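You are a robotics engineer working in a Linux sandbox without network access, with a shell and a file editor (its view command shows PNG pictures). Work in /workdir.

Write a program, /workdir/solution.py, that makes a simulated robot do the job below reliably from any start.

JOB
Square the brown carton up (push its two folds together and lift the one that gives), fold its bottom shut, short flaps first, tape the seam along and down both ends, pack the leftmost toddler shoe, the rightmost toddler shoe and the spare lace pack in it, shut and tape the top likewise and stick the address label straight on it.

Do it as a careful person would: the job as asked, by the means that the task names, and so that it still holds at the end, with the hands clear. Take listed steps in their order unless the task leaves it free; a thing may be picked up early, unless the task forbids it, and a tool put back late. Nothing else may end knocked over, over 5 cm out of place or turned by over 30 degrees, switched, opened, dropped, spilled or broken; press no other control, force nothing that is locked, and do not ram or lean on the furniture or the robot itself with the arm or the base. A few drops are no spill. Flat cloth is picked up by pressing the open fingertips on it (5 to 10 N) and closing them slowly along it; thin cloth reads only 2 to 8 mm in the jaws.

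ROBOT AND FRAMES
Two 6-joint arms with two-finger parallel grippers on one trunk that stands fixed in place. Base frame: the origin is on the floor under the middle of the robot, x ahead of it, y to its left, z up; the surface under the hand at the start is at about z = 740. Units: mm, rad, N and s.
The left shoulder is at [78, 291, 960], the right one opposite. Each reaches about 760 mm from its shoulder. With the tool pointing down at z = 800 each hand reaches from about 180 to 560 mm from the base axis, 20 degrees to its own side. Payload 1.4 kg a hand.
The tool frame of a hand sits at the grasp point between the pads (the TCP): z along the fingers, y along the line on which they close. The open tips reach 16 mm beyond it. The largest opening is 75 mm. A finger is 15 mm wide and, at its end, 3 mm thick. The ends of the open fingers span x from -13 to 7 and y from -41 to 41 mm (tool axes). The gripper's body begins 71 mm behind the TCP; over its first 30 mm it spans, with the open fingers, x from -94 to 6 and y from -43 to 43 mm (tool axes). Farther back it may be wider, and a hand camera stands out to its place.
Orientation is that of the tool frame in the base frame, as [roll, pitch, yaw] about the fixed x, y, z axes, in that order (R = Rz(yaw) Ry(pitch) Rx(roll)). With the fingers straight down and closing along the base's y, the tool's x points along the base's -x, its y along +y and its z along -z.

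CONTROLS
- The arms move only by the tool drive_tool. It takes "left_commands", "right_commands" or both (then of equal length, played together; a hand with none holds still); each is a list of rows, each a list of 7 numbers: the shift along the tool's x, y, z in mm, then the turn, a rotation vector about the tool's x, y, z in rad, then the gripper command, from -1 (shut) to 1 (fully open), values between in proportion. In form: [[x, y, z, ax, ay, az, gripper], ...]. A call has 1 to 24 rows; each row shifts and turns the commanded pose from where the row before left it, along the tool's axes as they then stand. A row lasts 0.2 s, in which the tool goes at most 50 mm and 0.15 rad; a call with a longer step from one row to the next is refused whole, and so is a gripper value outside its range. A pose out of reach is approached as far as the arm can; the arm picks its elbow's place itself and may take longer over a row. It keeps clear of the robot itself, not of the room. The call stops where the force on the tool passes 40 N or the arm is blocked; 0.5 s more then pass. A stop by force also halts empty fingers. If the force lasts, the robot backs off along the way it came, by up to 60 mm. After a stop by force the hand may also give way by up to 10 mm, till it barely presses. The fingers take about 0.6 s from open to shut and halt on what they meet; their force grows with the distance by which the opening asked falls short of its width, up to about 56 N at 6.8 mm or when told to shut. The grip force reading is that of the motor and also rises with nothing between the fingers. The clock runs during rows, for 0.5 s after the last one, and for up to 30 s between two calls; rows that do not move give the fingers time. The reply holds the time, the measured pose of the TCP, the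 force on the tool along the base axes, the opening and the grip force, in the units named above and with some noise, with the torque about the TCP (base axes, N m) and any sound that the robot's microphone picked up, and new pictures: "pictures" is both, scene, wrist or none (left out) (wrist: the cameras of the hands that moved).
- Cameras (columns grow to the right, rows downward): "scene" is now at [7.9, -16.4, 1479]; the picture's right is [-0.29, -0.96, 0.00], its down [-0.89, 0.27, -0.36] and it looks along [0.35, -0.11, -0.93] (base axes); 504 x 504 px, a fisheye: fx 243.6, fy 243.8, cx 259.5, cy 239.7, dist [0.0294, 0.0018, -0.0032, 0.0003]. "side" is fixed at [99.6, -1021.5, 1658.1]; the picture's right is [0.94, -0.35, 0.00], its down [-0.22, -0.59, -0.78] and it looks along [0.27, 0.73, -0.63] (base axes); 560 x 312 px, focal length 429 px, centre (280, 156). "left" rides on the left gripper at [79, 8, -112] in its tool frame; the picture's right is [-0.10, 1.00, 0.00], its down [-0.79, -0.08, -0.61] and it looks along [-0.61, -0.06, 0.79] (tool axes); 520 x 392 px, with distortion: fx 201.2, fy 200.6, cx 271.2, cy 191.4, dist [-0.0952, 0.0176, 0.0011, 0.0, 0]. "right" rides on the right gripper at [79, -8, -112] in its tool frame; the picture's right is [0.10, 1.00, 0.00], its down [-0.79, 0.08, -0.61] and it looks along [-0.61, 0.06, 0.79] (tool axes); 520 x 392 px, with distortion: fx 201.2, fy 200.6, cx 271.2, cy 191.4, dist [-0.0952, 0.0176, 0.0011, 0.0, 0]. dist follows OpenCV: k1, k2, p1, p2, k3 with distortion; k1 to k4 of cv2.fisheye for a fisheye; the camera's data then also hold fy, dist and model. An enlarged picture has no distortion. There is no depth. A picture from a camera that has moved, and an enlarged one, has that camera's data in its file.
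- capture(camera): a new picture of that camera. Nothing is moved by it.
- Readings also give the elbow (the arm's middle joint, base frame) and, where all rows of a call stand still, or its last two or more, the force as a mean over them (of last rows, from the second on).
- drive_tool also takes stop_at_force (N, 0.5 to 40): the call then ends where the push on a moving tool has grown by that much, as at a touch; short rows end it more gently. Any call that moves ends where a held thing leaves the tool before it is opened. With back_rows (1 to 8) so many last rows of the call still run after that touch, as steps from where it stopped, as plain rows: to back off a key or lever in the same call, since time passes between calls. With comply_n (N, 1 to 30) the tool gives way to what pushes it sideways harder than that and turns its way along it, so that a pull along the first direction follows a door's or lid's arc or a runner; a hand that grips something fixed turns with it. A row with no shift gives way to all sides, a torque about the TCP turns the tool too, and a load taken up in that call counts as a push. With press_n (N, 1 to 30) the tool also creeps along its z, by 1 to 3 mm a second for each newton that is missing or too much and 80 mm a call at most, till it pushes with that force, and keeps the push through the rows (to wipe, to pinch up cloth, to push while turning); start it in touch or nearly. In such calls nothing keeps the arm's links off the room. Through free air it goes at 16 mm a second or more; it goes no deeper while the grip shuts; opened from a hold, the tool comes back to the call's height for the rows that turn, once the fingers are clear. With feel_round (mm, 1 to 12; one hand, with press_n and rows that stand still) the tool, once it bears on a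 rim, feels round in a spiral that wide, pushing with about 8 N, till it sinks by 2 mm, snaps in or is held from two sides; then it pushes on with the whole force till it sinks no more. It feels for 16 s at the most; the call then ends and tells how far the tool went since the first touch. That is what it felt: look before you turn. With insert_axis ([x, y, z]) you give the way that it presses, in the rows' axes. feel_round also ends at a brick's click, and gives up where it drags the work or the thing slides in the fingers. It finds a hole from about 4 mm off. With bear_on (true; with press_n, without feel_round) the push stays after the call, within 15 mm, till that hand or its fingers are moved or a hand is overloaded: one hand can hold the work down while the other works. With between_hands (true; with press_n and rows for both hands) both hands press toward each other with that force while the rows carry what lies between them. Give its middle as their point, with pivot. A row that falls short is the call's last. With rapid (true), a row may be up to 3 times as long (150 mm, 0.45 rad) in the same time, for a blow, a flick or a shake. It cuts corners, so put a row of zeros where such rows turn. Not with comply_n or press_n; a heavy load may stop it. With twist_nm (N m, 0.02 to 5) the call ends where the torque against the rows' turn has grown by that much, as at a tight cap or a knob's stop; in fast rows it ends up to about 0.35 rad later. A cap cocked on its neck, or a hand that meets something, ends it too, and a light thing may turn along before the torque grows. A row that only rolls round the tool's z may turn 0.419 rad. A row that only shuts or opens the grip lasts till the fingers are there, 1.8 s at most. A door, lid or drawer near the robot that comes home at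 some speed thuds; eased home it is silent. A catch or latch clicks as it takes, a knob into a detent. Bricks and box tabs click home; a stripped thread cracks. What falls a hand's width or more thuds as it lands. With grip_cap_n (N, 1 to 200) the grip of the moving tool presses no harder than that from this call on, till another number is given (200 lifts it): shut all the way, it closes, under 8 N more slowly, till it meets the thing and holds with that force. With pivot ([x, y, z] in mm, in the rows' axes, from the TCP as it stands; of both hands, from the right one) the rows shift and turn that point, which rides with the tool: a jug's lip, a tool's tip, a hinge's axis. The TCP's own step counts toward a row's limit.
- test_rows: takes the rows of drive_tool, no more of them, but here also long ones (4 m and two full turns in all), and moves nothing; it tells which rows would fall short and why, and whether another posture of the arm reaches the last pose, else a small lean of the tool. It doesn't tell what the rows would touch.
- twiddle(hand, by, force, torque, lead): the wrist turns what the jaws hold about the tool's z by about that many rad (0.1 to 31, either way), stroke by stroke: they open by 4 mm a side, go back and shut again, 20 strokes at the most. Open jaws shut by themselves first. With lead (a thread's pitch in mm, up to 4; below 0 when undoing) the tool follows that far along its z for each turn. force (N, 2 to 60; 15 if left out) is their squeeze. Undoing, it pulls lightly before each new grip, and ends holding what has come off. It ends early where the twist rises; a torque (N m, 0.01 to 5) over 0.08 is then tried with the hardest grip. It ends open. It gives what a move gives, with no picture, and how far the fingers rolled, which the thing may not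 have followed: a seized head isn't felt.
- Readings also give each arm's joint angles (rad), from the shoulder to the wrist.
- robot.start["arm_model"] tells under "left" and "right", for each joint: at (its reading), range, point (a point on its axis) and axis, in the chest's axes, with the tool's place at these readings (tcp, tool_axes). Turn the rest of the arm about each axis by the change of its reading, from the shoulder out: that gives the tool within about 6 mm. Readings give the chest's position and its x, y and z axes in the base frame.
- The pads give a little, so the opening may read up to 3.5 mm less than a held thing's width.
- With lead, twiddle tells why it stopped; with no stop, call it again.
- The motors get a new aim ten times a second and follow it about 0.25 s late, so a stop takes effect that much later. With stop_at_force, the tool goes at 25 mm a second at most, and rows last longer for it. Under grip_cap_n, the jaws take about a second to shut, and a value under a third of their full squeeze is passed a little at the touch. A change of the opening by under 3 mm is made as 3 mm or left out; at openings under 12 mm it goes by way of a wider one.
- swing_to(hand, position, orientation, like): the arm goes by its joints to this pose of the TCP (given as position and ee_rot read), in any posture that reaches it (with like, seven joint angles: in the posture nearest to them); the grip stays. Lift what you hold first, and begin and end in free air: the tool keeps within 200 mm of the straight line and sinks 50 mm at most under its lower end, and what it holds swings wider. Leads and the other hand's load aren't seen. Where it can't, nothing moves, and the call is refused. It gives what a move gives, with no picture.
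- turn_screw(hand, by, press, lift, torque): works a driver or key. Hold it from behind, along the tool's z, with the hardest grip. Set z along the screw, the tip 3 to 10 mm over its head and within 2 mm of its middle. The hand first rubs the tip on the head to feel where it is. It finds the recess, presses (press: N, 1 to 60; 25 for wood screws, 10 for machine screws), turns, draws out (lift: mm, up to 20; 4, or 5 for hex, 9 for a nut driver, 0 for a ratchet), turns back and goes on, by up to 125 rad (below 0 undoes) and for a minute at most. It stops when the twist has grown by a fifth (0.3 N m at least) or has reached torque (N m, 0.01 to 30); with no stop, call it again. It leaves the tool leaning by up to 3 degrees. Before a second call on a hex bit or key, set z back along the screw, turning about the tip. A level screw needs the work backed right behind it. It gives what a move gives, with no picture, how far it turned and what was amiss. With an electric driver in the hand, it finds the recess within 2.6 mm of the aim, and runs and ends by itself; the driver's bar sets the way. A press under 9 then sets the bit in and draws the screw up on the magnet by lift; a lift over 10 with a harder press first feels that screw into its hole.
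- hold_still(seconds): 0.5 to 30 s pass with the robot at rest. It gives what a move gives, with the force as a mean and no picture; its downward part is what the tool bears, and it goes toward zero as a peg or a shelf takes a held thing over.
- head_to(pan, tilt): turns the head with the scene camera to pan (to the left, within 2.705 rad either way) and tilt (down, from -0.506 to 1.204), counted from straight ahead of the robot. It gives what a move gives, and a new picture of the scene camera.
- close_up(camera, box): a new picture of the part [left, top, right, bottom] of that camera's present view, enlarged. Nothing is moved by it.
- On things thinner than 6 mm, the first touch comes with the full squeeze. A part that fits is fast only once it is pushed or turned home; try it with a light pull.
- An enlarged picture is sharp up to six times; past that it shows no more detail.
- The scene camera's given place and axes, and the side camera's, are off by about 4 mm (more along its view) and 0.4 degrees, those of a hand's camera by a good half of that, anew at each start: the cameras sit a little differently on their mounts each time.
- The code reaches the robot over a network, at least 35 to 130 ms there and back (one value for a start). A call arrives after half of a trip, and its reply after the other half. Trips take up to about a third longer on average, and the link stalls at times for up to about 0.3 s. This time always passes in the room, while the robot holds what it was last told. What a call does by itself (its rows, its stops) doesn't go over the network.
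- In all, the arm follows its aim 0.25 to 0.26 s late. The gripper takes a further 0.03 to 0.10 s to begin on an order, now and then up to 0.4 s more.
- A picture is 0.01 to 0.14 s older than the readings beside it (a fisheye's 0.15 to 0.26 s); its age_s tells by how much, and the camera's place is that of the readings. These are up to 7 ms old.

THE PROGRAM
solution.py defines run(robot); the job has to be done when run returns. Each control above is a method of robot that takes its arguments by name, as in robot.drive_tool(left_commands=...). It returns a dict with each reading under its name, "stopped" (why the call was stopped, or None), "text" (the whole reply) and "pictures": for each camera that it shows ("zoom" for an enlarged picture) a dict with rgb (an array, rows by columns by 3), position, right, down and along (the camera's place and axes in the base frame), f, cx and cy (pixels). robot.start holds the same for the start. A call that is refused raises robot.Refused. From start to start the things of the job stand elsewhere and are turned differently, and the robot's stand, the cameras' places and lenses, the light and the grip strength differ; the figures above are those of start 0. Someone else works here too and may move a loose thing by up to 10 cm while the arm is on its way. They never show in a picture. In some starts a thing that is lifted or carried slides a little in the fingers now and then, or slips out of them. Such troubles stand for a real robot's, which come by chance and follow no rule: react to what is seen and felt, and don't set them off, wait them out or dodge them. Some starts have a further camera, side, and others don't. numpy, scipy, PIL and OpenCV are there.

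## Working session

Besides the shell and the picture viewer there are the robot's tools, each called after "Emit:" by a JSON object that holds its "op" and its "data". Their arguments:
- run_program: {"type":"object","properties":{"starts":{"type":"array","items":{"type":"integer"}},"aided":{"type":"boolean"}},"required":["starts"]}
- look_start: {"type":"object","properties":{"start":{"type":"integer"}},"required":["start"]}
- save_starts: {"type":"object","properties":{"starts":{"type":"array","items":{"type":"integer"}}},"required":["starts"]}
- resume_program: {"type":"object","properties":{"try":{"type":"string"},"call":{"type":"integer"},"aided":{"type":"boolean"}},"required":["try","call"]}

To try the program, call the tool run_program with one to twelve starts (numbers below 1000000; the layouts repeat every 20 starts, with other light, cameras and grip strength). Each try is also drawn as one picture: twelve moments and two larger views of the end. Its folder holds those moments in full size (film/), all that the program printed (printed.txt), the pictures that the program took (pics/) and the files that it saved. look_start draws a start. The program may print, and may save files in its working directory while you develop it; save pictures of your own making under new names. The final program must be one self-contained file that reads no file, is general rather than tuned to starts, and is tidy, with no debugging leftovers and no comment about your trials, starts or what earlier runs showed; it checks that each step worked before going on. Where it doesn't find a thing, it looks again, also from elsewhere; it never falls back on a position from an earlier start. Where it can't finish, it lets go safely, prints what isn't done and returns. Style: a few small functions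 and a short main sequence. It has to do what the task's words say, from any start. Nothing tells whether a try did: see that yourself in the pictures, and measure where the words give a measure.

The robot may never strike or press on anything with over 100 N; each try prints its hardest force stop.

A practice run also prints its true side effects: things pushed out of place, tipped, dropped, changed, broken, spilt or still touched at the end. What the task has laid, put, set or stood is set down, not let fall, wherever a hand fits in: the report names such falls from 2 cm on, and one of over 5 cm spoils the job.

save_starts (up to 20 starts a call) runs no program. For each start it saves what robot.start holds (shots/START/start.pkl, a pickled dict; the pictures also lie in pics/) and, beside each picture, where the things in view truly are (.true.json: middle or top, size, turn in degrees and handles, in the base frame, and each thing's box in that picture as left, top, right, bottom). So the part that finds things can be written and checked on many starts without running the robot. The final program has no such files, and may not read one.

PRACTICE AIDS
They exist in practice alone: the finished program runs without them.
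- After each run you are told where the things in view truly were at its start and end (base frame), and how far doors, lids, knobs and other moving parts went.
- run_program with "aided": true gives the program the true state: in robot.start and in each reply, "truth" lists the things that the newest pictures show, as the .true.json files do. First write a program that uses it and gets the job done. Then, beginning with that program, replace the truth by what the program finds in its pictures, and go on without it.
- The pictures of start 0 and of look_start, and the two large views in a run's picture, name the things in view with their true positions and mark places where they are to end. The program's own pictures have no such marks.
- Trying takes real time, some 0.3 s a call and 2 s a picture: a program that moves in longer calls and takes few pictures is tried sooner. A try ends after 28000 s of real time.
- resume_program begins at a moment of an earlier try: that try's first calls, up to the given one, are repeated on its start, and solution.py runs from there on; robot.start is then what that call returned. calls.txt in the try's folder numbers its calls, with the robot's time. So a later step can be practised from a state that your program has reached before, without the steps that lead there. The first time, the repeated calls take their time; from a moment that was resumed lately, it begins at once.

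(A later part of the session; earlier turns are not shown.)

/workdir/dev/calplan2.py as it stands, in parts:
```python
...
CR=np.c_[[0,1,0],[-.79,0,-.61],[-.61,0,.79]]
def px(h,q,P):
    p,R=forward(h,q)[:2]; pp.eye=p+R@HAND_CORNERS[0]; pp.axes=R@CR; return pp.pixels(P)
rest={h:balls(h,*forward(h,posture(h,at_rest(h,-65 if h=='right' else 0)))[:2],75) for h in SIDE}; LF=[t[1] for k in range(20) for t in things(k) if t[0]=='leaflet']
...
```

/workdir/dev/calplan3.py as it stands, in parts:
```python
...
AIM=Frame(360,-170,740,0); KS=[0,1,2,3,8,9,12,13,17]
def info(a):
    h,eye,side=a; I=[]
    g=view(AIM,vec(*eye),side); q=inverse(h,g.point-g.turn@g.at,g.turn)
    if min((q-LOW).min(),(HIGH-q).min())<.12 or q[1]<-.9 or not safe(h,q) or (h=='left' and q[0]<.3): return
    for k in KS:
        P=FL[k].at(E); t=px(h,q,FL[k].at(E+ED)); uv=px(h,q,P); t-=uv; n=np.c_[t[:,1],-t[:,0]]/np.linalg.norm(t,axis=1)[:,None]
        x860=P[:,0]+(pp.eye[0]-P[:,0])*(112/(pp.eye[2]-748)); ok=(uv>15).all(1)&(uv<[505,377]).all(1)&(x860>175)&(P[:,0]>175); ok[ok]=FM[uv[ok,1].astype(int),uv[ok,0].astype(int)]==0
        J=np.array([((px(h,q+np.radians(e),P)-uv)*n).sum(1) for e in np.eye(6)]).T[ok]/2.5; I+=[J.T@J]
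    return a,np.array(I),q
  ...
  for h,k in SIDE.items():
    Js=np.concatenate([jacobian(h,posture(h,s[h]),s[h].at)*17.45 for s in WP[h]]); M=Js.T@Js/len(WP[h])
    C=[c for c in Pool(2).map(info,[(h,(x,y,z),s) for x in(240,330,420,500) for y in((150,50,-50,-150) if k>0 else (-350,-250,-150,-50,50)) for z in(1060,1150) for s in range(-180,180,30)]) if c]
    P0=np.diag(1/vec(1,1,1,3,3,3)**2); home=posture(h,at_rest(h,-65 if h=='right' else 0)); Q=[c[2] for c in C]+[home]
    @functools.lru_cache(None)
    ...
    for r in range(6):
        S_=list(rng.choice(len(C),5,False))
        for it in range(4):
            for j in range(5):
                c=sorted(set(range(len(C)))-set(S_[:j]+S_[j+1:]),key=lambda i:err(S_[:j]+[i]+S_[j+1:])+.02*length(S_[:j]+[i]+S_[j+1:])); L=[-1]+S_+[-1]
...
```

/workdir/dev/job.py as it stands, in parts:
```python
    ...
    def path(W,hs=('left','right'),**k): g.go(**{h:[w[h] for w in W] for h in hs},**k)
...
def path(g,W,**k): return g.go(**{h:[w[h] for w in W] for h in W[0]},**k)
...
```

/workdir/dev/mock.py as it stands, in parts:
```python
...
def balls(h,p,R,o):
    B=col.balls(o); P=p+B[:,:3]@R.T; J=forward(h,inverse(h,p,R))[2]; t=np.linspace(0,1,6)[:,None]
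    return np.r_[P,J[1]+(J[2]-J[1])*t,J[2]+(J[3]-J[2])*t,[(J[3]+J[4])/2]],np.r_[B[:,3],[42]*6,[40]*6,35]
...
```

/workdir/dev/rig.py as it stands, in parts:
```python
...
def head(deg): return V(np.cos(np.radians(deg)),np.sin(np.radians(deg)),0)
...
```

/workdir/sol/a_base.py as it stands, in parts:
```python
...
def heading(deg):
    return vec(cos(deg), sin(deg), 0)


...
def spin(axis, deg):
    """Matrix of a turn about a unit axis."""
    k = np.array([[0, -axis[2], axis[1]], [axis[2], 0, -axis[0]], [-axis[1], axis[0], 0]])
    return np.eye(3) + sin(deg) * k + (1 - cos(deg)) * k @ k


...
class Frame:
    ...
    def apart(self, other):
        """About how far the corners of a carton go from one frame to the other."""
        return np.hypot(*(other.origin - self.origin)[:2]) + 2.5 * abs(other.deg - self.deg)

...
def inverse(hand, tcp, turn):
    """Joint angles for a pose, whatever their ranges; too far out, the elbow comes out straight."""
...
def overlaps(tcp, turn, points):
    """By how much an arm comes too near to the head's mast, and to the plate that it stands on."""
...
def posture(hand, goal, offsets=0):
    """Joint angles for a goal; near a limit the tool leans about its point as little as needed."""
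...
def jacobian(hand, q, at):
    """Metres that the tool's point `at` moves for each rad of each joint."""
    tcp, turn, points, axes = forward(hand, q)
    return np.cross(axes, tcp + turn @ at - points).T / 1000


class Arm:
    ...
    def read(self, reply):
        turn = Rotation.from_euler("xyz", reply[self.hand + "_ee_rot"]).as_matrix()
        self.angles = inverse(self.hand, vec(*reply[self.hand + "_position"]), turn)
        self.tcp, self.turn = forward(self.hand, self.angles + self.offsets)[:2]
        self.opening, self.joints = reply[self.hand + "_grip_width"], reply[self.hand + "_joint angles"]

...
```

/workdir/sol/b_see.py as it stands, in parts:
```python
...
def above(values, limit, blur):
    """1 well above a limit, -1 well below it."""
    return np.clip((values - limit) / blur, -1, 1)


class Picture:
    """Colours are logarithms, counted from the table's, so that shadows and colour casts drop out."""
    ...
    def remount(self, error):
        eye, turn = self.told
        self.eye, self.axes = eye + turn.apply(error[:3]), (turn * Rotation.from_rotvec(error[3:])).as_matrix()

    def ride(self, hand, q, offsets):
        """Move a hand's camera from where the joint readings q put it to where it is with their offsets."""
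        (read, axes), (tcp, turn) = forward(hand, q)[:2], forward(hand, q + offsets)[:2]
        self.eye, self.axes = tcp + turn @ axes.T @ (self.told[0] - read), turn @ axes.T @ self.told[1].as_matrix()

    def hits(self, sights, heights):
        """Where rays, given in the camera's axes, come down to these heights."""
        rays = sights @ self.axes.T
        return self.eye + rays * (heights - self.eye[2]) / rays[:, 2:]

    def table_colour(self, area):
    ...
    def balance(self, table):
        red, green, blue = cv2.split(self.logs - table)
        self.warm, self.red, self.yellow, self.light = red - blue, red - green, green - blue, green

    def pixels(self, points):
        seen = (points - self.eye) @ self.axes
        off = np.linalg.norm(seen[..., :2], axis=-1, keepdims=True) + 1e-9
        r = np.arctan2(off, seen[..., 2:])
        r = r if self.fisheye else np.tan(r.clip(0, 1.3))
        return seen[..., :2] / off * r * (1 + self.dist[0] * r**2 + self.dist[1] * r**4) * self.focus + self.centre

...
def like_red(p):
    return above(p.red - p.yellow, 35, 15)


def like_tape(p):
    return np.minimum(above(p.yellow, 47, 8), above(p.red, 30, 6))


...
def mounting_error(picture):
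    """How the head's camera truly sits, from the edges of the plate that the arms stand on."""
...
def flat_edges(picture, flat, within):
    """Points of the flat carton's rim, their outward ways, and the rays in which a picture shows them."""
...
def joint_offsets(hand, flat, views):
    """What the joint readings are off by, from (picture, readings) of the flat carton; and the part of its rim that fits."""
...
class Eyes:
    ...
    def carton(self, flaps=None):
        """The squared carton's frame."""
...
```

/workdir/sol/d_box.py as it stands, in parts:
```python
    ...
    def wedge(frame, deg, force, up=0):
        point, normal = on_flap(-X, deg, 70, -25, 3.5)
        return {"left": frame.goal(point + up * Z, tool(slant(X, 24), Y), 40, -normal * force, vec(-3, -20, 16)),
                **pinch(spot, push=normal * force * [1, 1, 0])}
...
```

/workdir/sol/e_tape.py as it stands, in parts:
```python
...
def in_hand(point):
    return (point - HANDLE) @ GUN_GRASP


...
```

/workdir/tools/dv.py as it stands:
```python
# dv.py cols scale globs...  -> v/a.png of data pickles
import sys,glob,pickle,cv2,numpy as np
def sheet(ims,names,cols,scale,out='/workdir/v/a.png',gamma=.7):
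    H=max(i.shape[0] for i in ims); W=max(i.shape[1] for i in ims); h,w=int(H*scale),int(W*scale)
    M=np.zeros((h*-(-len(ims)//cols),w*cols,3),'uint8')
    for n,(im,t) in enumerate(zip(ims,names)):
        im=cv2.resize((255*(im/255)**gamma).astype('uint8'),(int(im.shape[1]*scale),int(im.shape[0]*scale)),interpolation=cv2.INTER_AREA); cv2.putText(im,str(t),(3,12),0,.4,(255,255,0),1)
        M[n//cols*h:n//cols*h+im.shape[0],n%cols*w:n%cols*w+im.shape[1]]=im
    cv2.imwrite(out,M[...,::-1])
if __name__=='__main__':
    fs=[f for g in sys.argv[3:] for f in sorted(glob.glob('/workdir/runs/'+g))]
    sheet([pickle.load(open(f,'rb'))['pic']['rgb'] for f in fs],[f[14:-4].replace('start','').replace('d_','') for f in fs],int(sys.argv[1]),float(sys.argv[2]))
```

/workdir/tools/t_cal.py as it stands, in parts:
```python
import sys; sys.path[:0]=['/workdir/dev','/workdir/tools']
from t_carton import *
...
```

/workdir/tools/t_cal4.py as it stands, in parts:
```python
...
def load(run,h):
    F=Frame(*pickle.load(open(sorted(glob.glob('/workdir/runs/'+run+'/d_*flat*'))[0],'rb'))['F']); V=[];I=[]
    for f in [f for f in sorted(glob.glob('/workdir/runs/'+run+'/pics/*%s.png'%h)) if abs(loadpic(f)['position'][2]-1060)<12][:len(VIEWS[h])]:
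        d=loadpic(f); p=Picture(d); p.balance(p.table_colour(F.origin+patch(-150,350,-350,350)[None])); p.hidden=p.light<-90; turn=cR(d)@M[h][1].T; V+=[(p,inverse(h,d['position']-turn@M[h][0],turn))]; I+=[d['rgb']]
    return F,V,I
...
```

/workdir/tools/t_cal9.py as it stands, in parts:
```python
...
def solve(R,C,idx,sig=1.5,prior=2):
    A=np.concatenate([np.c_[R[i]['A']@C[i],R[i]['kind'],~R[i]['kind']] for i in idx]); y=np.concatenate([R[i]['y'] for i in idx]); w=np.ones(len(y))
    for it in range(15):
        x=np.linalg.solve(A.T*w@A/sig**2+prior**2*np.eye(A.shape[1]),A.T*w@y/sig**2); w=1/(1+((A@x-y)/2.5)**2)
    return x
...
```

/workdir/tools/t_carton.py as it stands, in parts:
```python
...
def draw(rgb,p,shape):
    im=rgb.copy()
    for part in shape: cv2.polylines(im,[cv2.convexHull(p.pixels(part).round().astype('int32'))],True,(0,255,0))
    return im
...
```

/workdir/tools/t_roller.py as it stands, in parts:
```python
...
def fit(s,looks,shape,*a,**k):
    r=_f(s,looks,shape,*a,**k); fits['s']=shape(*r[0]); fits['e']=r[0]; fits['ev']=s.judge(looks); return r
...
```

```bash
cd /workdir; tools/e <<'E'
fn(A,'forward','''def foot(hand, flaws):
    """Where an arm's first joint is, and how it is tilted."""
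    return SHOULDER[hand] + flaws[6:9], spin(X, flaws[9]) @ spin(Y, flaws[10])


def forward(hand, q, flaws=FLAWLESS):
    """TCP, tool axes, and a point and the direction of each joint's axis."""
    k, d, (base, tilt) = SIDE[hand], np.degrees(q) + flaws[:6], foot(hand, flaws)
    swivel = tilt @ spin(Z, -k * d[0])
    shoulder = base + swivel @ (20 * X)
    elbow = shoulder + swivel @ spin(Y, d[1]) @ (UPPER_ARM * Z)
    knuckle = elbow + swivel @ spin(Y, d[1] + d[2] - 90) @ vec(245, 0, 60)
    pitched = swivel @ spin(Y, d[1] + d[2] + d[3] - 180)
    wrist = knuckle - pitched @ (WRIST * Z)
    yawed = pitched @ spin(X, k * (d[4] - 90))
    turn = yawed @ spin(Z, k * d[5]) @ HANGING
    points = np.array([base, shoulder, elbow, knuckle, wrist, wrist])
    axes = np.array([-k * tilt[:, 2], swivel[:, 1], swivel[:, 1], swivel[:, 1], k * pitched[:, 0], k * yawed[:, 2]])
    return wrist + turn @ WRIST_TO_TCP, turn, points, axes''')
sub(A,"def inverse(hand, tcp, turn):","def inverse(hand, tcp, turn, flaws=FLAWLESS):")
sub(A,'''    k, wrist = SIDE[hand], tcp - turn @ WRIST_TO_TCP - SHOULDER[hand]
''','''    base, tilt = foot(hand, flaws)
    k, wrist = SIDE[hand], (tcp - turn @ WRIST_TO_TCP - base) @ tilt
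''')
sub(A,"spin(Z, -swivel) @ turn @","spin(Z, -swivel) @ tilt.T @ turn @")
sub(A,"k * np.arctan2(m[1, 0], m[1, 1]))","k * np.arctan2(m[1, 0], m[1, 1])) - np.radians(flaws[:6])")
sub(A,"trails its command\n","trails its command\nFLAWLESS = np.zeros(11)       # an arm's flaws: what its joint readings are off by, and the shift and tilt of its foot\n")
sub(A,"def posture(hand, goal, offsets=0):","def posture(hand, goal, flaws=FLAWLESS):")
sub(A,"goal.turn), LOW + offsets + 0.06, HIGH + offsets - 0.06","goal.turn, flaws), LOW + 0.06, HIGH - 0.06")
sub(A,"not overlaps(*forward(hand, q)[:3])","not overlaps(*forward(hand, q, flaws)[:3])")
sub(A,"tcp, turn, points, _ = forward(hand, q)","tcp, turn, points, _ = forward(hand, q, flaws)")
sub(A,"self.hand, self.offsets = hand, np.zeros(6)        # true joint angles less the read ones","self.hand, self.flaws = hand, FLAWLESS")
sub(A,"forward(self.hand, self.angles + self.offsets)[:2]","forward(self.hand, self.angles, self.flaws)[:2]")
sub(A,"self.wish, self.told = self.angles + self.offsets, self.angles","self.wish = self.told = self.angles")
sub(A," - self.offsets, LOW",", LOW")
sub(A,"self.angles + self.offsets","self.angles")
sub(A,"self.offsets","self.flaws")
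sub(A,"forward(self.hand, start)[:2]","forward(self.hand, start, self.flaws)[:2]")
sub(A,"turn=forward(self.hand, q)[1]","turn=forward(self.hand, q, self.flaws)[1]")
sub(B,"arm.angles + arm.offsets","arm.angles, arm.flaws")
s=open('/workdir/'+B).read(); i=s.index("    def ride("); j=s.index("    def hits(")
sub(B,s[i:j],'''    def ride(self, hand, q, flaws, error):
        """Move a hand's camera from where the joint readings q put it to where it is on an arm with flaws."""
        (read, axes), (tcp, turn) = forward(hand, q)[:2], forward(hand, q, flaws)[:2]
        self.remount(error)
        self.eye, self.axes = tcp + turn @ axes.T @ (self.eye - read), turn @ axes.T @ self.axes

''')
fn(B,'joint_offsets','''def arm_flaws(hand, flat, views):
    """An arm's flaws and its camera's mounting error, from (picture, readings) of the flat carton,
    and the part of its rim that fits them."""
    likely, free = vec(1, 1, 0.7, 3, 3, 3, 10, 10, 10, 2.5, 2.5, *MOUNTING * 0.55), np.zeros(17)

    def misfit(free):
        gaps = []
        for (picture, q), (points, outward, sights) in zip(views, edges):
            picture.ride(hand, q, *np.split(free * likely, [11]))
            gaps += [*((picture.hits(sights, points[:, 2:]) - points) * outward).sum(1)]
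        return np.r_[np.arcsinh(np.array(gaps) / 1.5), 2 * free]
    for within in (75, 35, 20):
        edges = [flat_edges(picture, flat, within) for picture, _ in views]
        free = least_squares(misfit, free, ftol=1e-4).x
    return *np.split(free * likely, [11]), np.mean(abs(misfit(free)) < 1.7)''')
sub(B,'''    likely = vec(4, 4, 8, 0.007, 0.007, 0.007)
''','')
sub(B,"error * likely","error * MOUNTING"); sub(B,'loss="soft_l1").x * likely','loss="soft_l1").x * MOUNTING')
sub(B,"def above(values","MOUNTING = vec(4, 4, 8, 0.007, 0.007, 0.007)       # about how far off a camera sits, in mm and rad\n\n\ndef above(values")
sub(B,"self.arms[hand].offsets)","self.arms[hand].flaws, self.errors[hand])")
sub(B,'''self.table, self.error = self.head.table_colour(MAP[105:205, 90:240]), mounting_error(self.head)
''','''self.table = self.head.table_colour(MAP[105:205, 90:240])
        self.errors = {"scene": mounting_error(self.head), "left": np.zeros(6), "right": np.zeros(6)}
''')
sub(B,"picture.remount(self.error)",'picture.remount(self.errors["scene"])')
sub(C,'''    offsets, fitting = joint_offsets(hand, flat, views)
    print("  ", hand, np.degrees(offsets), "%.2f" % fitting)''','''    flaws, error, fitting = arm_flaws(hand, flat, views)
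    print("  ", hand, *flaws.round(1), "%.2f" % fitting)''')
sub(C,"arm.offsets, arm.wish = offsets, arm.wish + offsets - arm.offsets","arm.flaws, eyes.errors[hand] = flaws, error")
sub(C,"Learn what a hand's joint readings are off by, from its views of the flat carton.","Learn where a hand truly is by its readings, from its views of the flat carton.")
E
python3 - <<'E'
s=open('/workdir/dev/calplan3.py').read()
s=s.replace("def info(a):",'''LIK=vec(1,1,.7,3,3,3,10,10,10,2.5,2.5,2.2,2.2,4.4,.22,.22,.22)
def pz(h,q,P,e):
    p,R=forward(h,q,e[:11])[:2]; pp.axes=R@CR; pp.eye=p+R@HAND_CORNERS[0]+pp.axes@e[11:14]; pp.axes=pp.axes@Rotation.from_rotvec(np.radians(e[14:])).as_matrix(); return pp.pixels(P)
def safe(h,q):
    p,R,J,_=forward(h,q); B=balls(h,p,R,75); o=rest['left' if h=='right' else 'right']
    return not overlaps(p,R,J).any() and (B[0][:-13,2]-B[1][:-13]).min()>848 and col.gap((B[0][:-13],B[1][:-13]),col.PLATE)>30 and col.apart(B,o)>75 and col.apart(B,col.MAST)>65 and ((B[0][:-13]-vec(200,340,0))@heading(58)+B[1][:-13]).max()<(0 if q[0]>.3 else 130) and all(wedge(B,t)>45 for t in LF)
def info(a):''')
s=s.replace("((px(h,q+np.radians(e),P)-uv)*n).sum(1) for e in np.eye(6)]).T[ok]/2.5","((pz(h,q,P,e/10)-uv)*n).sum(1)*10 for e in np.diag(LIK)]).T[ok]/2.5")
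s=s.replace("I+=[J.T@J]","Kc=np.c_[J[:,11:14]/LIK[11:14]*1.2,J[:,14:]/.22*.2]; I+=[J.T@np.linalg.solve(np.eye(len(J))+Kc@Kc.T,J)]")
s=s.replace("Js=np.concatenate([jacobian(h,posture(h,s[h]),s[h].at)*17.45 for s in WP[h]])","pt=lambda g,e:(lambda f:f[0]+f[1]@g.at)(forward(h,posture(h,g),e[:11])); Js=np.concatenate([np.array([10*(pt(s[h],e/10)-pt(s[h],0*e)) for e in np.diag(LIK)]).T for s in WP[h]])")
s=s.replace("P0=np.diag(1/vec(1,1,1,3,3,3)**2)","P0=np.eye(17)").replace("for z in(1060,1150)","for z in(1000,1060,1150)").replace("len(C),5,","len(C),7,").replace("for j in range(5)","for j in range(7)")
open('/workdir/dev/calplan3.py','w').write(s)
E
time python3 dev/calplan3.py
```

```text
lint done
left 114 [np.float64(5.36), np.float64(5.36), np.float64(5.42), np.float64(5.3), np.float64(5.39), np.float64(5.37)]
5.07 11.5
    ((240, 50, 1000), -120) [ 30.  17. 136. -12.  47.  90.]
    ((330, 150, 1000), 150) [23. 38. 77. 65. 45. -5.]
    ((420, 150, 1000), 90) [ 31.  40.  60.  74.  60. -54.]
    ((420, -50, 1000), 30) [ 58.  42.  69.  53.  89. -92.]
    ((240, -150, 1060), 0) [ 83.  43.  76.  52. 132. -99.]
    ((330, 150, 1000), 30) [ 52. -11. 149.  -6.  87. -95.]
    ((240, -50, 1000), 120) [ 64.  59.  33.  78. 100.   2.]
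right 117 [np.float64(5.71), np.float64(5.7), np.float64(5.66), np.float64(5.66), np.float64(5.69), np.float64(5.63)]
5.33 15.3
    ((500, -250, 1000), 60) [-10.  37.  91.  76.  59. 110.]
    ((240, -350, 1060), 30) [-53. -25. 159.  53.  36. 101.]
    ((240, -350, 1000), 120) [-30.  27. 116.  63.  44.   6.]
    ((240, -50, 1000), 150) [ 36.  20.  98.  67. 103.  66.]
    ((240, -50, 1060), -30) [ 77.  24. 111.  70. 134. -67.]
    ((240, -350, 1060), -60) [ 28. -48. 148.  49.  96. -92.]
    ((420, -350, 1000), -90) [  9.  29.  85.  77.  76. -81.]
real	0m8.805s
user	0m11.649s
sys	0m0.180s
```

```bash
cd /workdir; tools/e <<'E'
s=open('/workdir/'+C).read(); i=s.index("VIEWS = "); j=s.index("\n\n\ndef at_rest")
sub(C,s[i:j],'''VIEWS = {       # places of a hand's camera, and the side of the hand that it is on
    "left": [(240, 50, 1000, -120), (330, 150, 1000, 150), (420, 150, 1000, 90), (420, -50, 1000, 30),
             (240, -150, 1060, 0), (330, 150, 1000, 30), (240, -50, 1000, 120)],
    "right": [(500, -250, 1000, 60), (240, -350, 1060, 30), (240, -350, 1000, 120), (240, -50, 1000, 150),
              (240, -50, 1060, -30), (240, -350, 1060, -60), (420, -350, 1000, -90)]}''')
sub(C,'''    for x, y, side in VIEWS[hand]:
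        eye = vec(x, y, 1060)
''','''    for *eye, side in VIEWS[hand]:
''')
sub(C,"Goal(eye, turn, 75","Goal(vec(*eye), turn, 75")
E
paste <(cut -c1-62 runs/091_start23/log.txt | awk '{printf "%-62s\n",$0}') <(cut -c1-62 runs/091_start30/log.txt| awk '{printf "%-62s\n",$0}') <(cut -c1-62 runs/091_start21/log.txt) | sed 's/  */ /g'; ls runs/091_start23/ | grep d_2 | tr '\n' ' '; python3 tools/dv.py 5 0.55 '091_start23/d_2[0-6]*' '091_start23/d_1[89]*'
```

```text
lint done
 172 20 92 > 176 2 23 F -0.2 -0.4 -0.3 	 172 20 92 > 173 0 18 F -0.2 -0.4 0.5 	 172 20 92 > 174 0 23 F -0.1 0.8 -0.8 
 168 -12 92 > 172 0 -8 F -0.2 -0.1 -0.7 	 168 -12 92 > 171 1 -8 F -0.1 -0.5 -0.4 	 168 -12 92 > 173 3 -2 F -0.0 0.7 -1.5 
 146 -12 92 > 145 0 -14 F -1.5 -0.3 -0.1 	 146 -12 92 > 135 -4 -16 F -1.0 -0.1 -0.1 	 146 -12 92 > 146 -1 -15 F -1.6 0.7 -0.9 
 145 -12 92 > 143 0 -14 F -3.0 -0.6 0.4 	 135 -12 92 > 133 -2 -14 F -2.9 0.5 -0.1 	 146 -12 92 > 144 -1 -14 F -3.0 1.1 -0.6 
 143 -12 92 > 141 0 -12 F -5.4 -0.3 0.3 	 133 -12 92 > 130 -1 -14 F -5.4 0.7 0.1 	 144 -12 92 > 142 -1 -12 F -5.4 1.8 -0.9 
 141 4 92 > 141 0 1 F -5.6 -0.4 0.8 	 130 4 92 > 129 0 2 F -5.5 0.6 0.4 	 142 4 92 > 141 0 1 F -5.5 1.8 -0.5 
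 141 20 92 > 141 0 18 F -5.5 -0.4 1.1 rip 	 130 20 92 > 129 0 18 F -5.5 0.4 0.7 rip 	 142 20 92 > 141 0 17 F -5.5 1.7 0.0 rip 
 141 32 92 > 141 0 31 F -5.5 -0.7 1.3 	 130 32 92 > 129 0 30 F -5.5 0.4 0.8 rip 	 142 32 92 > 140 0 32 F -5.4 1.7 -0.1 rip 
 141 38 92 > 144 0 41 F -2.3 0.1 0.5 rip 	 130 38 92 > 131 0 38 F -2.3 0.9 0.5 	 142 38 92 > 144 1 39 F -2.2 1.4 -0.2 
 141 43 92 > 144 0 43 F -2.4 0.6 0.2 	 130 43 92 > 131 1 44 F -2.3 0.6 0.4 	 142 43 92 > 143 0 43 F -2.2 1.3 -0.3 
 141 48 92 > 144 0 47 F -2.3 0.2 0.6 	 130 48 92 > 131 0 47 F -2.3 0.4 0.6 	 142 48 92 > 143 0 47 F -2.3 1.5 -0.2 
 141 53 92 > 142 0 55 F -2.2 0.6 -0.0 	 130 53 92 > 131 0 53 F -2.3 0.2 0.7 	 142 53 92 > 143 0 52 F -2.3 1.6 -0.1 
 141 58 92 > 139 0 58 F -2.0 0.2 -0.0 	 130 58 92 > 131 0 57 F -2.3 -0.1 1.0 	 142 58 92 > 142 0 58 F -2.2 2.0 -0.4 
 141 63 92 > 136 0 62 F -1.9 0.2 -0.0 	 130 63 92 > 129 0 66 F -2.1 0.3 0.3 	 142 63 92 > 137 0 66 F -1.8 2.1 -1.2 
 141 68 92 > 128 -2 65 F -1.3 0.3 0.1 	 130 68 92 > 126 -1 69 F -2.0 0.8 -0.2 	 142 68 92 > 137 0 66 F -1.8 1.3 -0.8 
 120 69 92 > 126 3 72 F -0.2 -0.7 0.1 	 130 73 92 > 122 0 73 F -1.7 0.5 -0.3 	 142 73 92 > 130 -3 71 F -1.5 2.0 -1.0 
 120 65 92 > 125 2 65 F -0.5 -1.7 -0.9 rip 	 130 78 92 > 115 -3 76 F -1.3 0.9 -0.4 	 142 78 92 > 121 -3 73 F -0.9 1.8 -0.4 
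 120 62 92 > 128 1 63 F -1.0 -2.0 -6.8 	 109 80 92 > 112 5 83 F -0.0 -0.6 0.2 	 121 77 92 > 124 4 84 F 0.0 1.1 -0.9 
 101 63 92 > 125 0 64 F -2.6 -1.5 -6.4 	 109 76 92 > 112 0 75 F -0.2 -0.8 -1.2 	 121 73 92 > 123 1 73 F -0.0 0.6 -1.3 
 80 65 90 > 55 -4 65 F -0.9 -1.3 -8.6 rip 	 109 72 92 > 113 1 72 F -0.5 -1.2 -6.8 rip 	 121 70 92 > 124 0 70 F -0.3 0.9 -7.0 rip 
 60 65 88 > 49 -2 64 F -0.3 -0.3 -8.8 	 90 72 92 > 97 0 73 F -1.0 -0.4 -7.3 	 102 70 92 > 110 0 71 F -0.9 1.3 -7.1 
 45 64 82 > 46 0 64 F -0.5 -0.2 -8.0 	 80 65 90 > 76 -2 64 F -0.9 0.4 -8.5 rip 	 80 65 90 > 77 0 64 F -0.7 1.4 -8.0 rip 
 30 64 77 > 33 0 64 F -0.9 -0.9 -7.3 rip 	 60 64 88 > 57 0 65 F -0.7 0.2 -8.0 rip 	 60 64 88 > 58 0 64 F -0.6 1.4 -8.0 rip 
 15 64 72 > 13 0 64 F -0.7 -0.4 -8.4 rip 	 45 65 82 > 45 0 65 F -0.7 0.2 -8.0 	 45 64 82 > 42 -2 63 F -0.5 2.5 -8.7 
 0 64 67 > 1 0 64 F -0.9 -0.5 -7.8 	 30 65 77 > 29 0 65 F -0.7 0.2 -8.0 rip 	 30 63 77 > 26 1 64 F -0.2 2.2 -8.1 rip 
 -15 64 61 > -13 0 63 F -1.2 -0.8 -7.7 rip 	 15 65 72 > 13 0 65 F -0.6 0.1 -8.0 rip 	 15 64 72 > 12 0 64 F 0.1 2.4 -8.2 rip 
 -30 63 55 > -29 0 63 F -1.4 -1.1 -7.7 rip 	 0 65 67 > 0 0 65 F -0.6 -0.2 -7.8 	 0 64 67 > -1 1 64 F 0.2 1.8 -7.7 rip 
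 -45 63 49 > -43 0 62 F -1.9 -1.6 -7.5 rip 	 -15 65 61 > -14 0 65 F -0.5 0.3 -8.4 rip 	 -15 64 61 > -17 -2 64 F 1.1 3.9 -9.6 
 -60 62 43 > -56 0 61 F -3.9 -3.9 -6.2 	 -30 65 55 > -29 0 66 F -0.4 0.7 -8.3 rip 	 -30 64 55 > -34 2 65 F 1.7 4.0 -8.3 rip 
 -75 61 36 > -74 -2 59 F -3.3 -3.0 -8.3 	 -45 66 49 > -46 0 66 F -0.1 0.8 -8.2 rip 	 -45 65 49 > -50 1 65 F 2.7 4.8 -8.6 rip 
 -90 59 30 > -86 -2 59 F -4.1 -3.4 -7.6 	 -60 66 43 > -60 2 66 F -1.0 -0.5 -7.2 	 -60 65 43 > -60 2 64 F 1.5 2.9 -6.7 rip 
 -104 59 24 > -104 0 59 F -3.4 -2.7 -5.9 	 -75 66 36 > -75 0 66 F -1.0 -0.6 -7.9 rip 	 -75 64 36 > -77 0 63 F 2.6 4.0 -8.6 
 -111 59 22 > -111 0 59 F -3.0 -2.2 -5.7 	 -90 66 30 > -89 0 66 F -0.7 -0.3 -8.1 rip 	 -90 63 30 > -91 2 63 F 2.4 3.5 -7.8 rip 
 -118 59 22 > -117 0 59 F -3.3 -2.5 -5.4 	 -104 66 24 > -104 0 67 F -0.3 0.2 -5.9 rip 	 -104 63 24 > -107 4 64 F 2.4 2.8 -5.5 rip 
 -125 59 22 > -143 1 30 F -2.6 -3.4 -0.2 snap 	 -111 67 22 > -109 0 68 F -1.0 -0.6 -5.2 	 -111 64 22 > -111 1 63 F 1.8 2.0 -5.1 
 -153 31 18 > -136 -18 30 F -2.4 -2.3 1.0 	 -118 68 22 > -117 0 67 F -1.3 -0.9 -5.3 	 -118 63 22 > -118 0 63 F 1.5 1.7 -5.3 
 -139 23 18 > -141 1 25 F -1.6 -1.8 0.4 	 -125 67 22 > -141 -2 34 F 0.1 -0.4 -1.1 	 -125 63 22 > -134 0 39 F 0.6 -0.1 -0.9 
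 -141 23 18 > -130 -7 26 F -0.3 -2.4 0.5 	 -151 38 18 > -148 -3 39 F 0.2 0.3 -0.2 	 -144 35 18 > -144 -1 39 F 1.3 1.3 -1.2 
 -130 23 18 > -119 -10 28 F 4.4 -1.6 -0.1 	 -151 30 18 > -152 0 32 F 0.9 0.9 -0.7 	 -147 27 18 > -148 0 28 F 1.9 1.8 -1.5 
 -119 9 18 > -119 0 11 F 6.0 -1.1 -0.6 rip 	 -152 30 18 > -145 -3 31 F 0.4 0.3 -0.5 	 -148 27 18 > -148 0 27 F 2.0 1.8 -1.5 
 -119 -4 18 > -120 0 -5 F 5.6 -1.1 -0.5 	 -145 30 18 > -132 -11 31 F 2.7 -0.1 -0.0 rip 	 -148 27 18 > -129 -16 32 F 2.1 1.7 -1.1 
 -120 -18 18 > -120 0 -18 F 5.5 -1.1 -0.6 	 -132 16 18 > -130 0 23 F 5.7 0.2 -1.1 	 -129 13 18 > -129 0 22 F 7.5 3.6 -3.3 rip 
 -120 -18 30 > -120 1 -20 F 3.6 -2.8 -0.6 	 -130 2 18 > -131 2 9 F 5.8 0.2 -2.2 rip 	 -129 0 18 > -131 3 -2 F 4.3 1.9 -2.4 rip 
 -120 -18 35 > -118 -3 -23 F 4.1 -3.5 -0.5 	 -131 -11 18 > -131 2 -11 F 5.2 -0.4 -2.1 	 -131 -14 18 > -131 2 -12 F 4.6 0.8 -2.3 
 -118 -18 40 > -118 -3 -23 F 5.2 -3.1 -1.5 	 -131 -11 30 > -132 1 -14 F 3.6 -2.1 -0.6 	 -131 -14 30 > -132 0 -12 F 6.2 2.1 -3.1 
 -118 -18 45 > -118 -6 -29 F 4.0 -4.6 0.7 	 -132 -11 35 > -131 -3 -16 F 5.1 -1.9 -1.4 	 -132 -14 35 > -132 0 -10 F 5.8 3.1 -3.2 
 -118 -18 50 > -118 -7 -27 F 5.2 -4.0 -1.3 	 -131 -11 40 > -122 -10 -17 F 3.3 -2.4 -0.4 	 -132 -14 40 > -132 1 -8 F 5.7 4.1 -3.5 
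 -118 -18 55 > -123 -1 -21 F 6.2 -2.4 -3.0 	 -122 -11 45 > -120 -9 -19 F 5.7 -0.8 -1.9 	 -132 -14 45 > -132 2 -7 F 6.0 5.6 -4.1 
 -123 -18 60 > -125 5 -12 F 5.5 -1.8 -3.3 	 -120 -11 50 > -119 -4 -14 F 5.7 0.5 -2.7 	 -132 -14 50 > -132 9 0 F 4.5 4.5 -3.1 snap 
 -150 -18 30 > -140 -6 -18 F -2.0 -2.6 0.9 	 -119 -11 55 > -121 6 -3 F 5.1 0.3 -2.8 	 -157 -14 30 > -179 21 -5 F 0.6 1.4 -0.6 
 -150 84 35 > -137 -10 83 F -1.6 -2.4 0.6 	 -121 -11 60 > -122 11 2 F 5.1 -0.2 -3.0 	 -189 88 35 > -197 3 92 F 1.8 2.8 -1.7 
	 -147 -11 30 > -146 -1 -11 F -0.2 -0.3 0.1 snap 	
	 -156 91 35 > -153 0 91 F -1.0 -1.3 0.4 	
d_252_spy.pkl d_254_spy.pkl d_262_spy.pkl d_264_box.pkl d_266_box.pkl d_270_spy.pkl d_273_spy.pkl d_275_spy.pkl d_279_box.pkl d_281_box.pkl d_289_spy.pkl 
```

View /workdir/v/a.png

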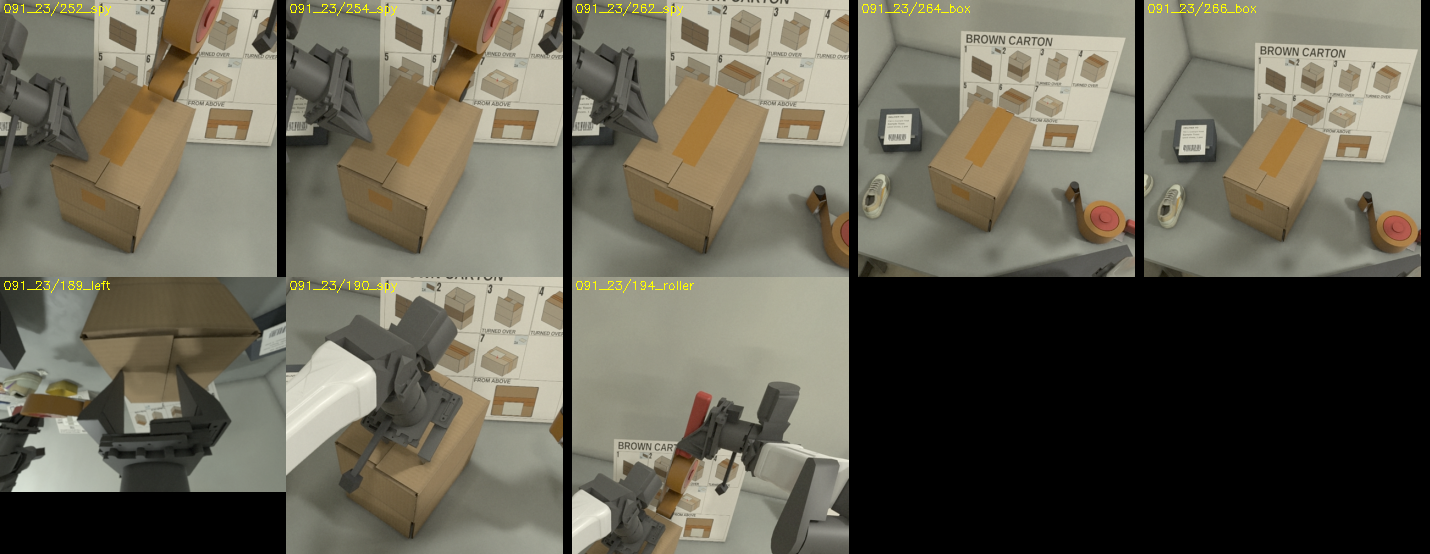

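```bash
cd /workdir; cat tools/t_roller.py; cat > /tmp/t.py <<'E'
import sys; sys.path[:0]=['/workdir/dev','/workdir/tools']
from t_cal import *
from full import true_box
ims=[]
for r in(21,23,30):
    h=open('/workdir/runs/091_start%d/ck_8roll_flap.pkl'%r,'rb'); pickle.load(h); n,L_,R_,e,v=pickle.load(h)
    d=pickle.load(open(glob.glob('/workdir/runs/091_start%d/d_*roller*'%r)[0],'rb')); p=Picture(d['pic']); p.remount(e['error']); p.balance(e['table']); tcp,turn,_=d['arms']['right']
    place=lambda P,er:tcp+er[:3]+Rotation.from_rotvec(er[3:]).apply(in_hand(P))@turn.T
    looks=lambda p:np.maximum(like_red(p),like_tape(p))
    er,m=p.fit(looks,lambda *e:[place(q,e) for q in WHOLE_GUN],np.zeros(6),vec(5,5,5,.08,.08,.08),trust=100); print(er[:3],er[3:]*57,m,[t for t in d['truth'] if 'gun' in t['name']],place(NIL,0*er),place(NIL,er),place(vec(-93.3,-17.4,0),er))
    u,v=p.pixels(place(NIL,er)).astype(int); cut=lambda im:im[v-90:v+110,u-70:u+60]
    ims+=[cut(draw(d['pic']['rgb'],p,[place(q,er) for q in WHOLE_GUN])),cut(np.repeat(((looks(p)+1)*127).astype('uint8')[...,None],3,2))]
sheet(ims,range(9),6,1.8)
E
python3 /tmp/t.py
```

```text
import sys; sys.path[:0]=['/workdir/dev','/workdir/tools']
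from t_carton import *
ims=[];N=[]; fits={}
_f=Picture.fit
def fit(s,looks,shape,*a,**k):
    r=_f(s,looks,shape,*a,**k); fits['s']=shape(*r[0]); fits['e']=r[0]; fits['ev']=s.judge(looks); return r
Picture.fit=fit
for run in sorted(glob.glob('/workdir/runs/'+sys.argv[1])):
    fs=sorted(glob.glob(run+'/d_*roller*'))
    if not fs: continue
    A=FA(run); e=Eyes(A); o=[]
    for f in fs:
        d=pickle.load(open(f,'rb')); A.set(d); r=e.roller(); G=A.right.turn@GUN_GRASP.T; p=last['p']; n=A.right.place(in_hand(ROLLER))
        o+=['off %3.0f err %3.0f'%((d['p']-n)@G[:,2],(r-d['p'])@G[:,2])]
        im=d['pic']['rgb'].copy()
        if len(sys.argv)>2: im[...,2]=np.where(fits['ev']>0,160,im[...,2])
        im=draw(im,p,fits['s']); cv2.line(im,*[p.pixels(d['p']+k*G[:,2]).astype(int).tolist() for k in(-25,25)],(255,255,255)); u,v=p.pixels(A.right.place(in_hand(vec(40,-20,0)))).astype(int)
        ims.append(np.pad(im,((200,200),(200,200),(0,0)))[v+50:v+350,u+70:u+330]); N.append(run[14:17]+run[-2:]+o[-1])
    print(run[14:],' | '.join(o))
sheet(ims[:15],N,5,1)
[ 5.8 16.4 -7.9] [-2.   3.8 -2.6] 0.5392780399490024 [{'name': 'red tape gun', 'centre': [594.0, -342.0, 1027.0], 'size': [307.0, 125.0, 58.0], 'yaw': 103.0, 'tilt': 93, 'foot_top_z': [868.0, 1186.0], 'handles': [[584.0, -338.0, 1122.0]]}] [ 590.5 -350.9 1039. ] [ 595.9 -338.  1032.1] [ 586.4 -320.7 1125. ]
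[ 5.4 12.1 -5.2] [-1.5  3.9 -2.3] 0.5698927695153786 [{'name': 'red tape gun', 'centre': [591.0, -345.0, 1035.0], 'size': [307.0, 125.0, 58.0], 'yaw': 99.0, 'tilt': 92, 'foot_top_z': [877.0, 1193.0], 'handles': [[580.0, -339.0, 1129.0]]}] [ 595.  -349.5 1039.1] [ 599.7 -340.8 1034.9] [ 590.5 -323.4 1127.7]
[ 1.6 12.8 -8.5] [-2.6  4.9 -3.6] 0.5432396179440804 [{'name': 'red tape gun', 'centre': [639.0, -247.0, 1022.0], 'size': [307.0, 125.0, 58.0], 'yaw': 123.0, 'tilt': 91, 'foot_top_z': [866.0, 1178.0], 'handles': [[628.0, -239.0, 1116.0]]}] [ 637.7 -250.8 1033.2] [ 639.7 -242.6 1026.2] [ 629.  -224.7 1118.8]
```

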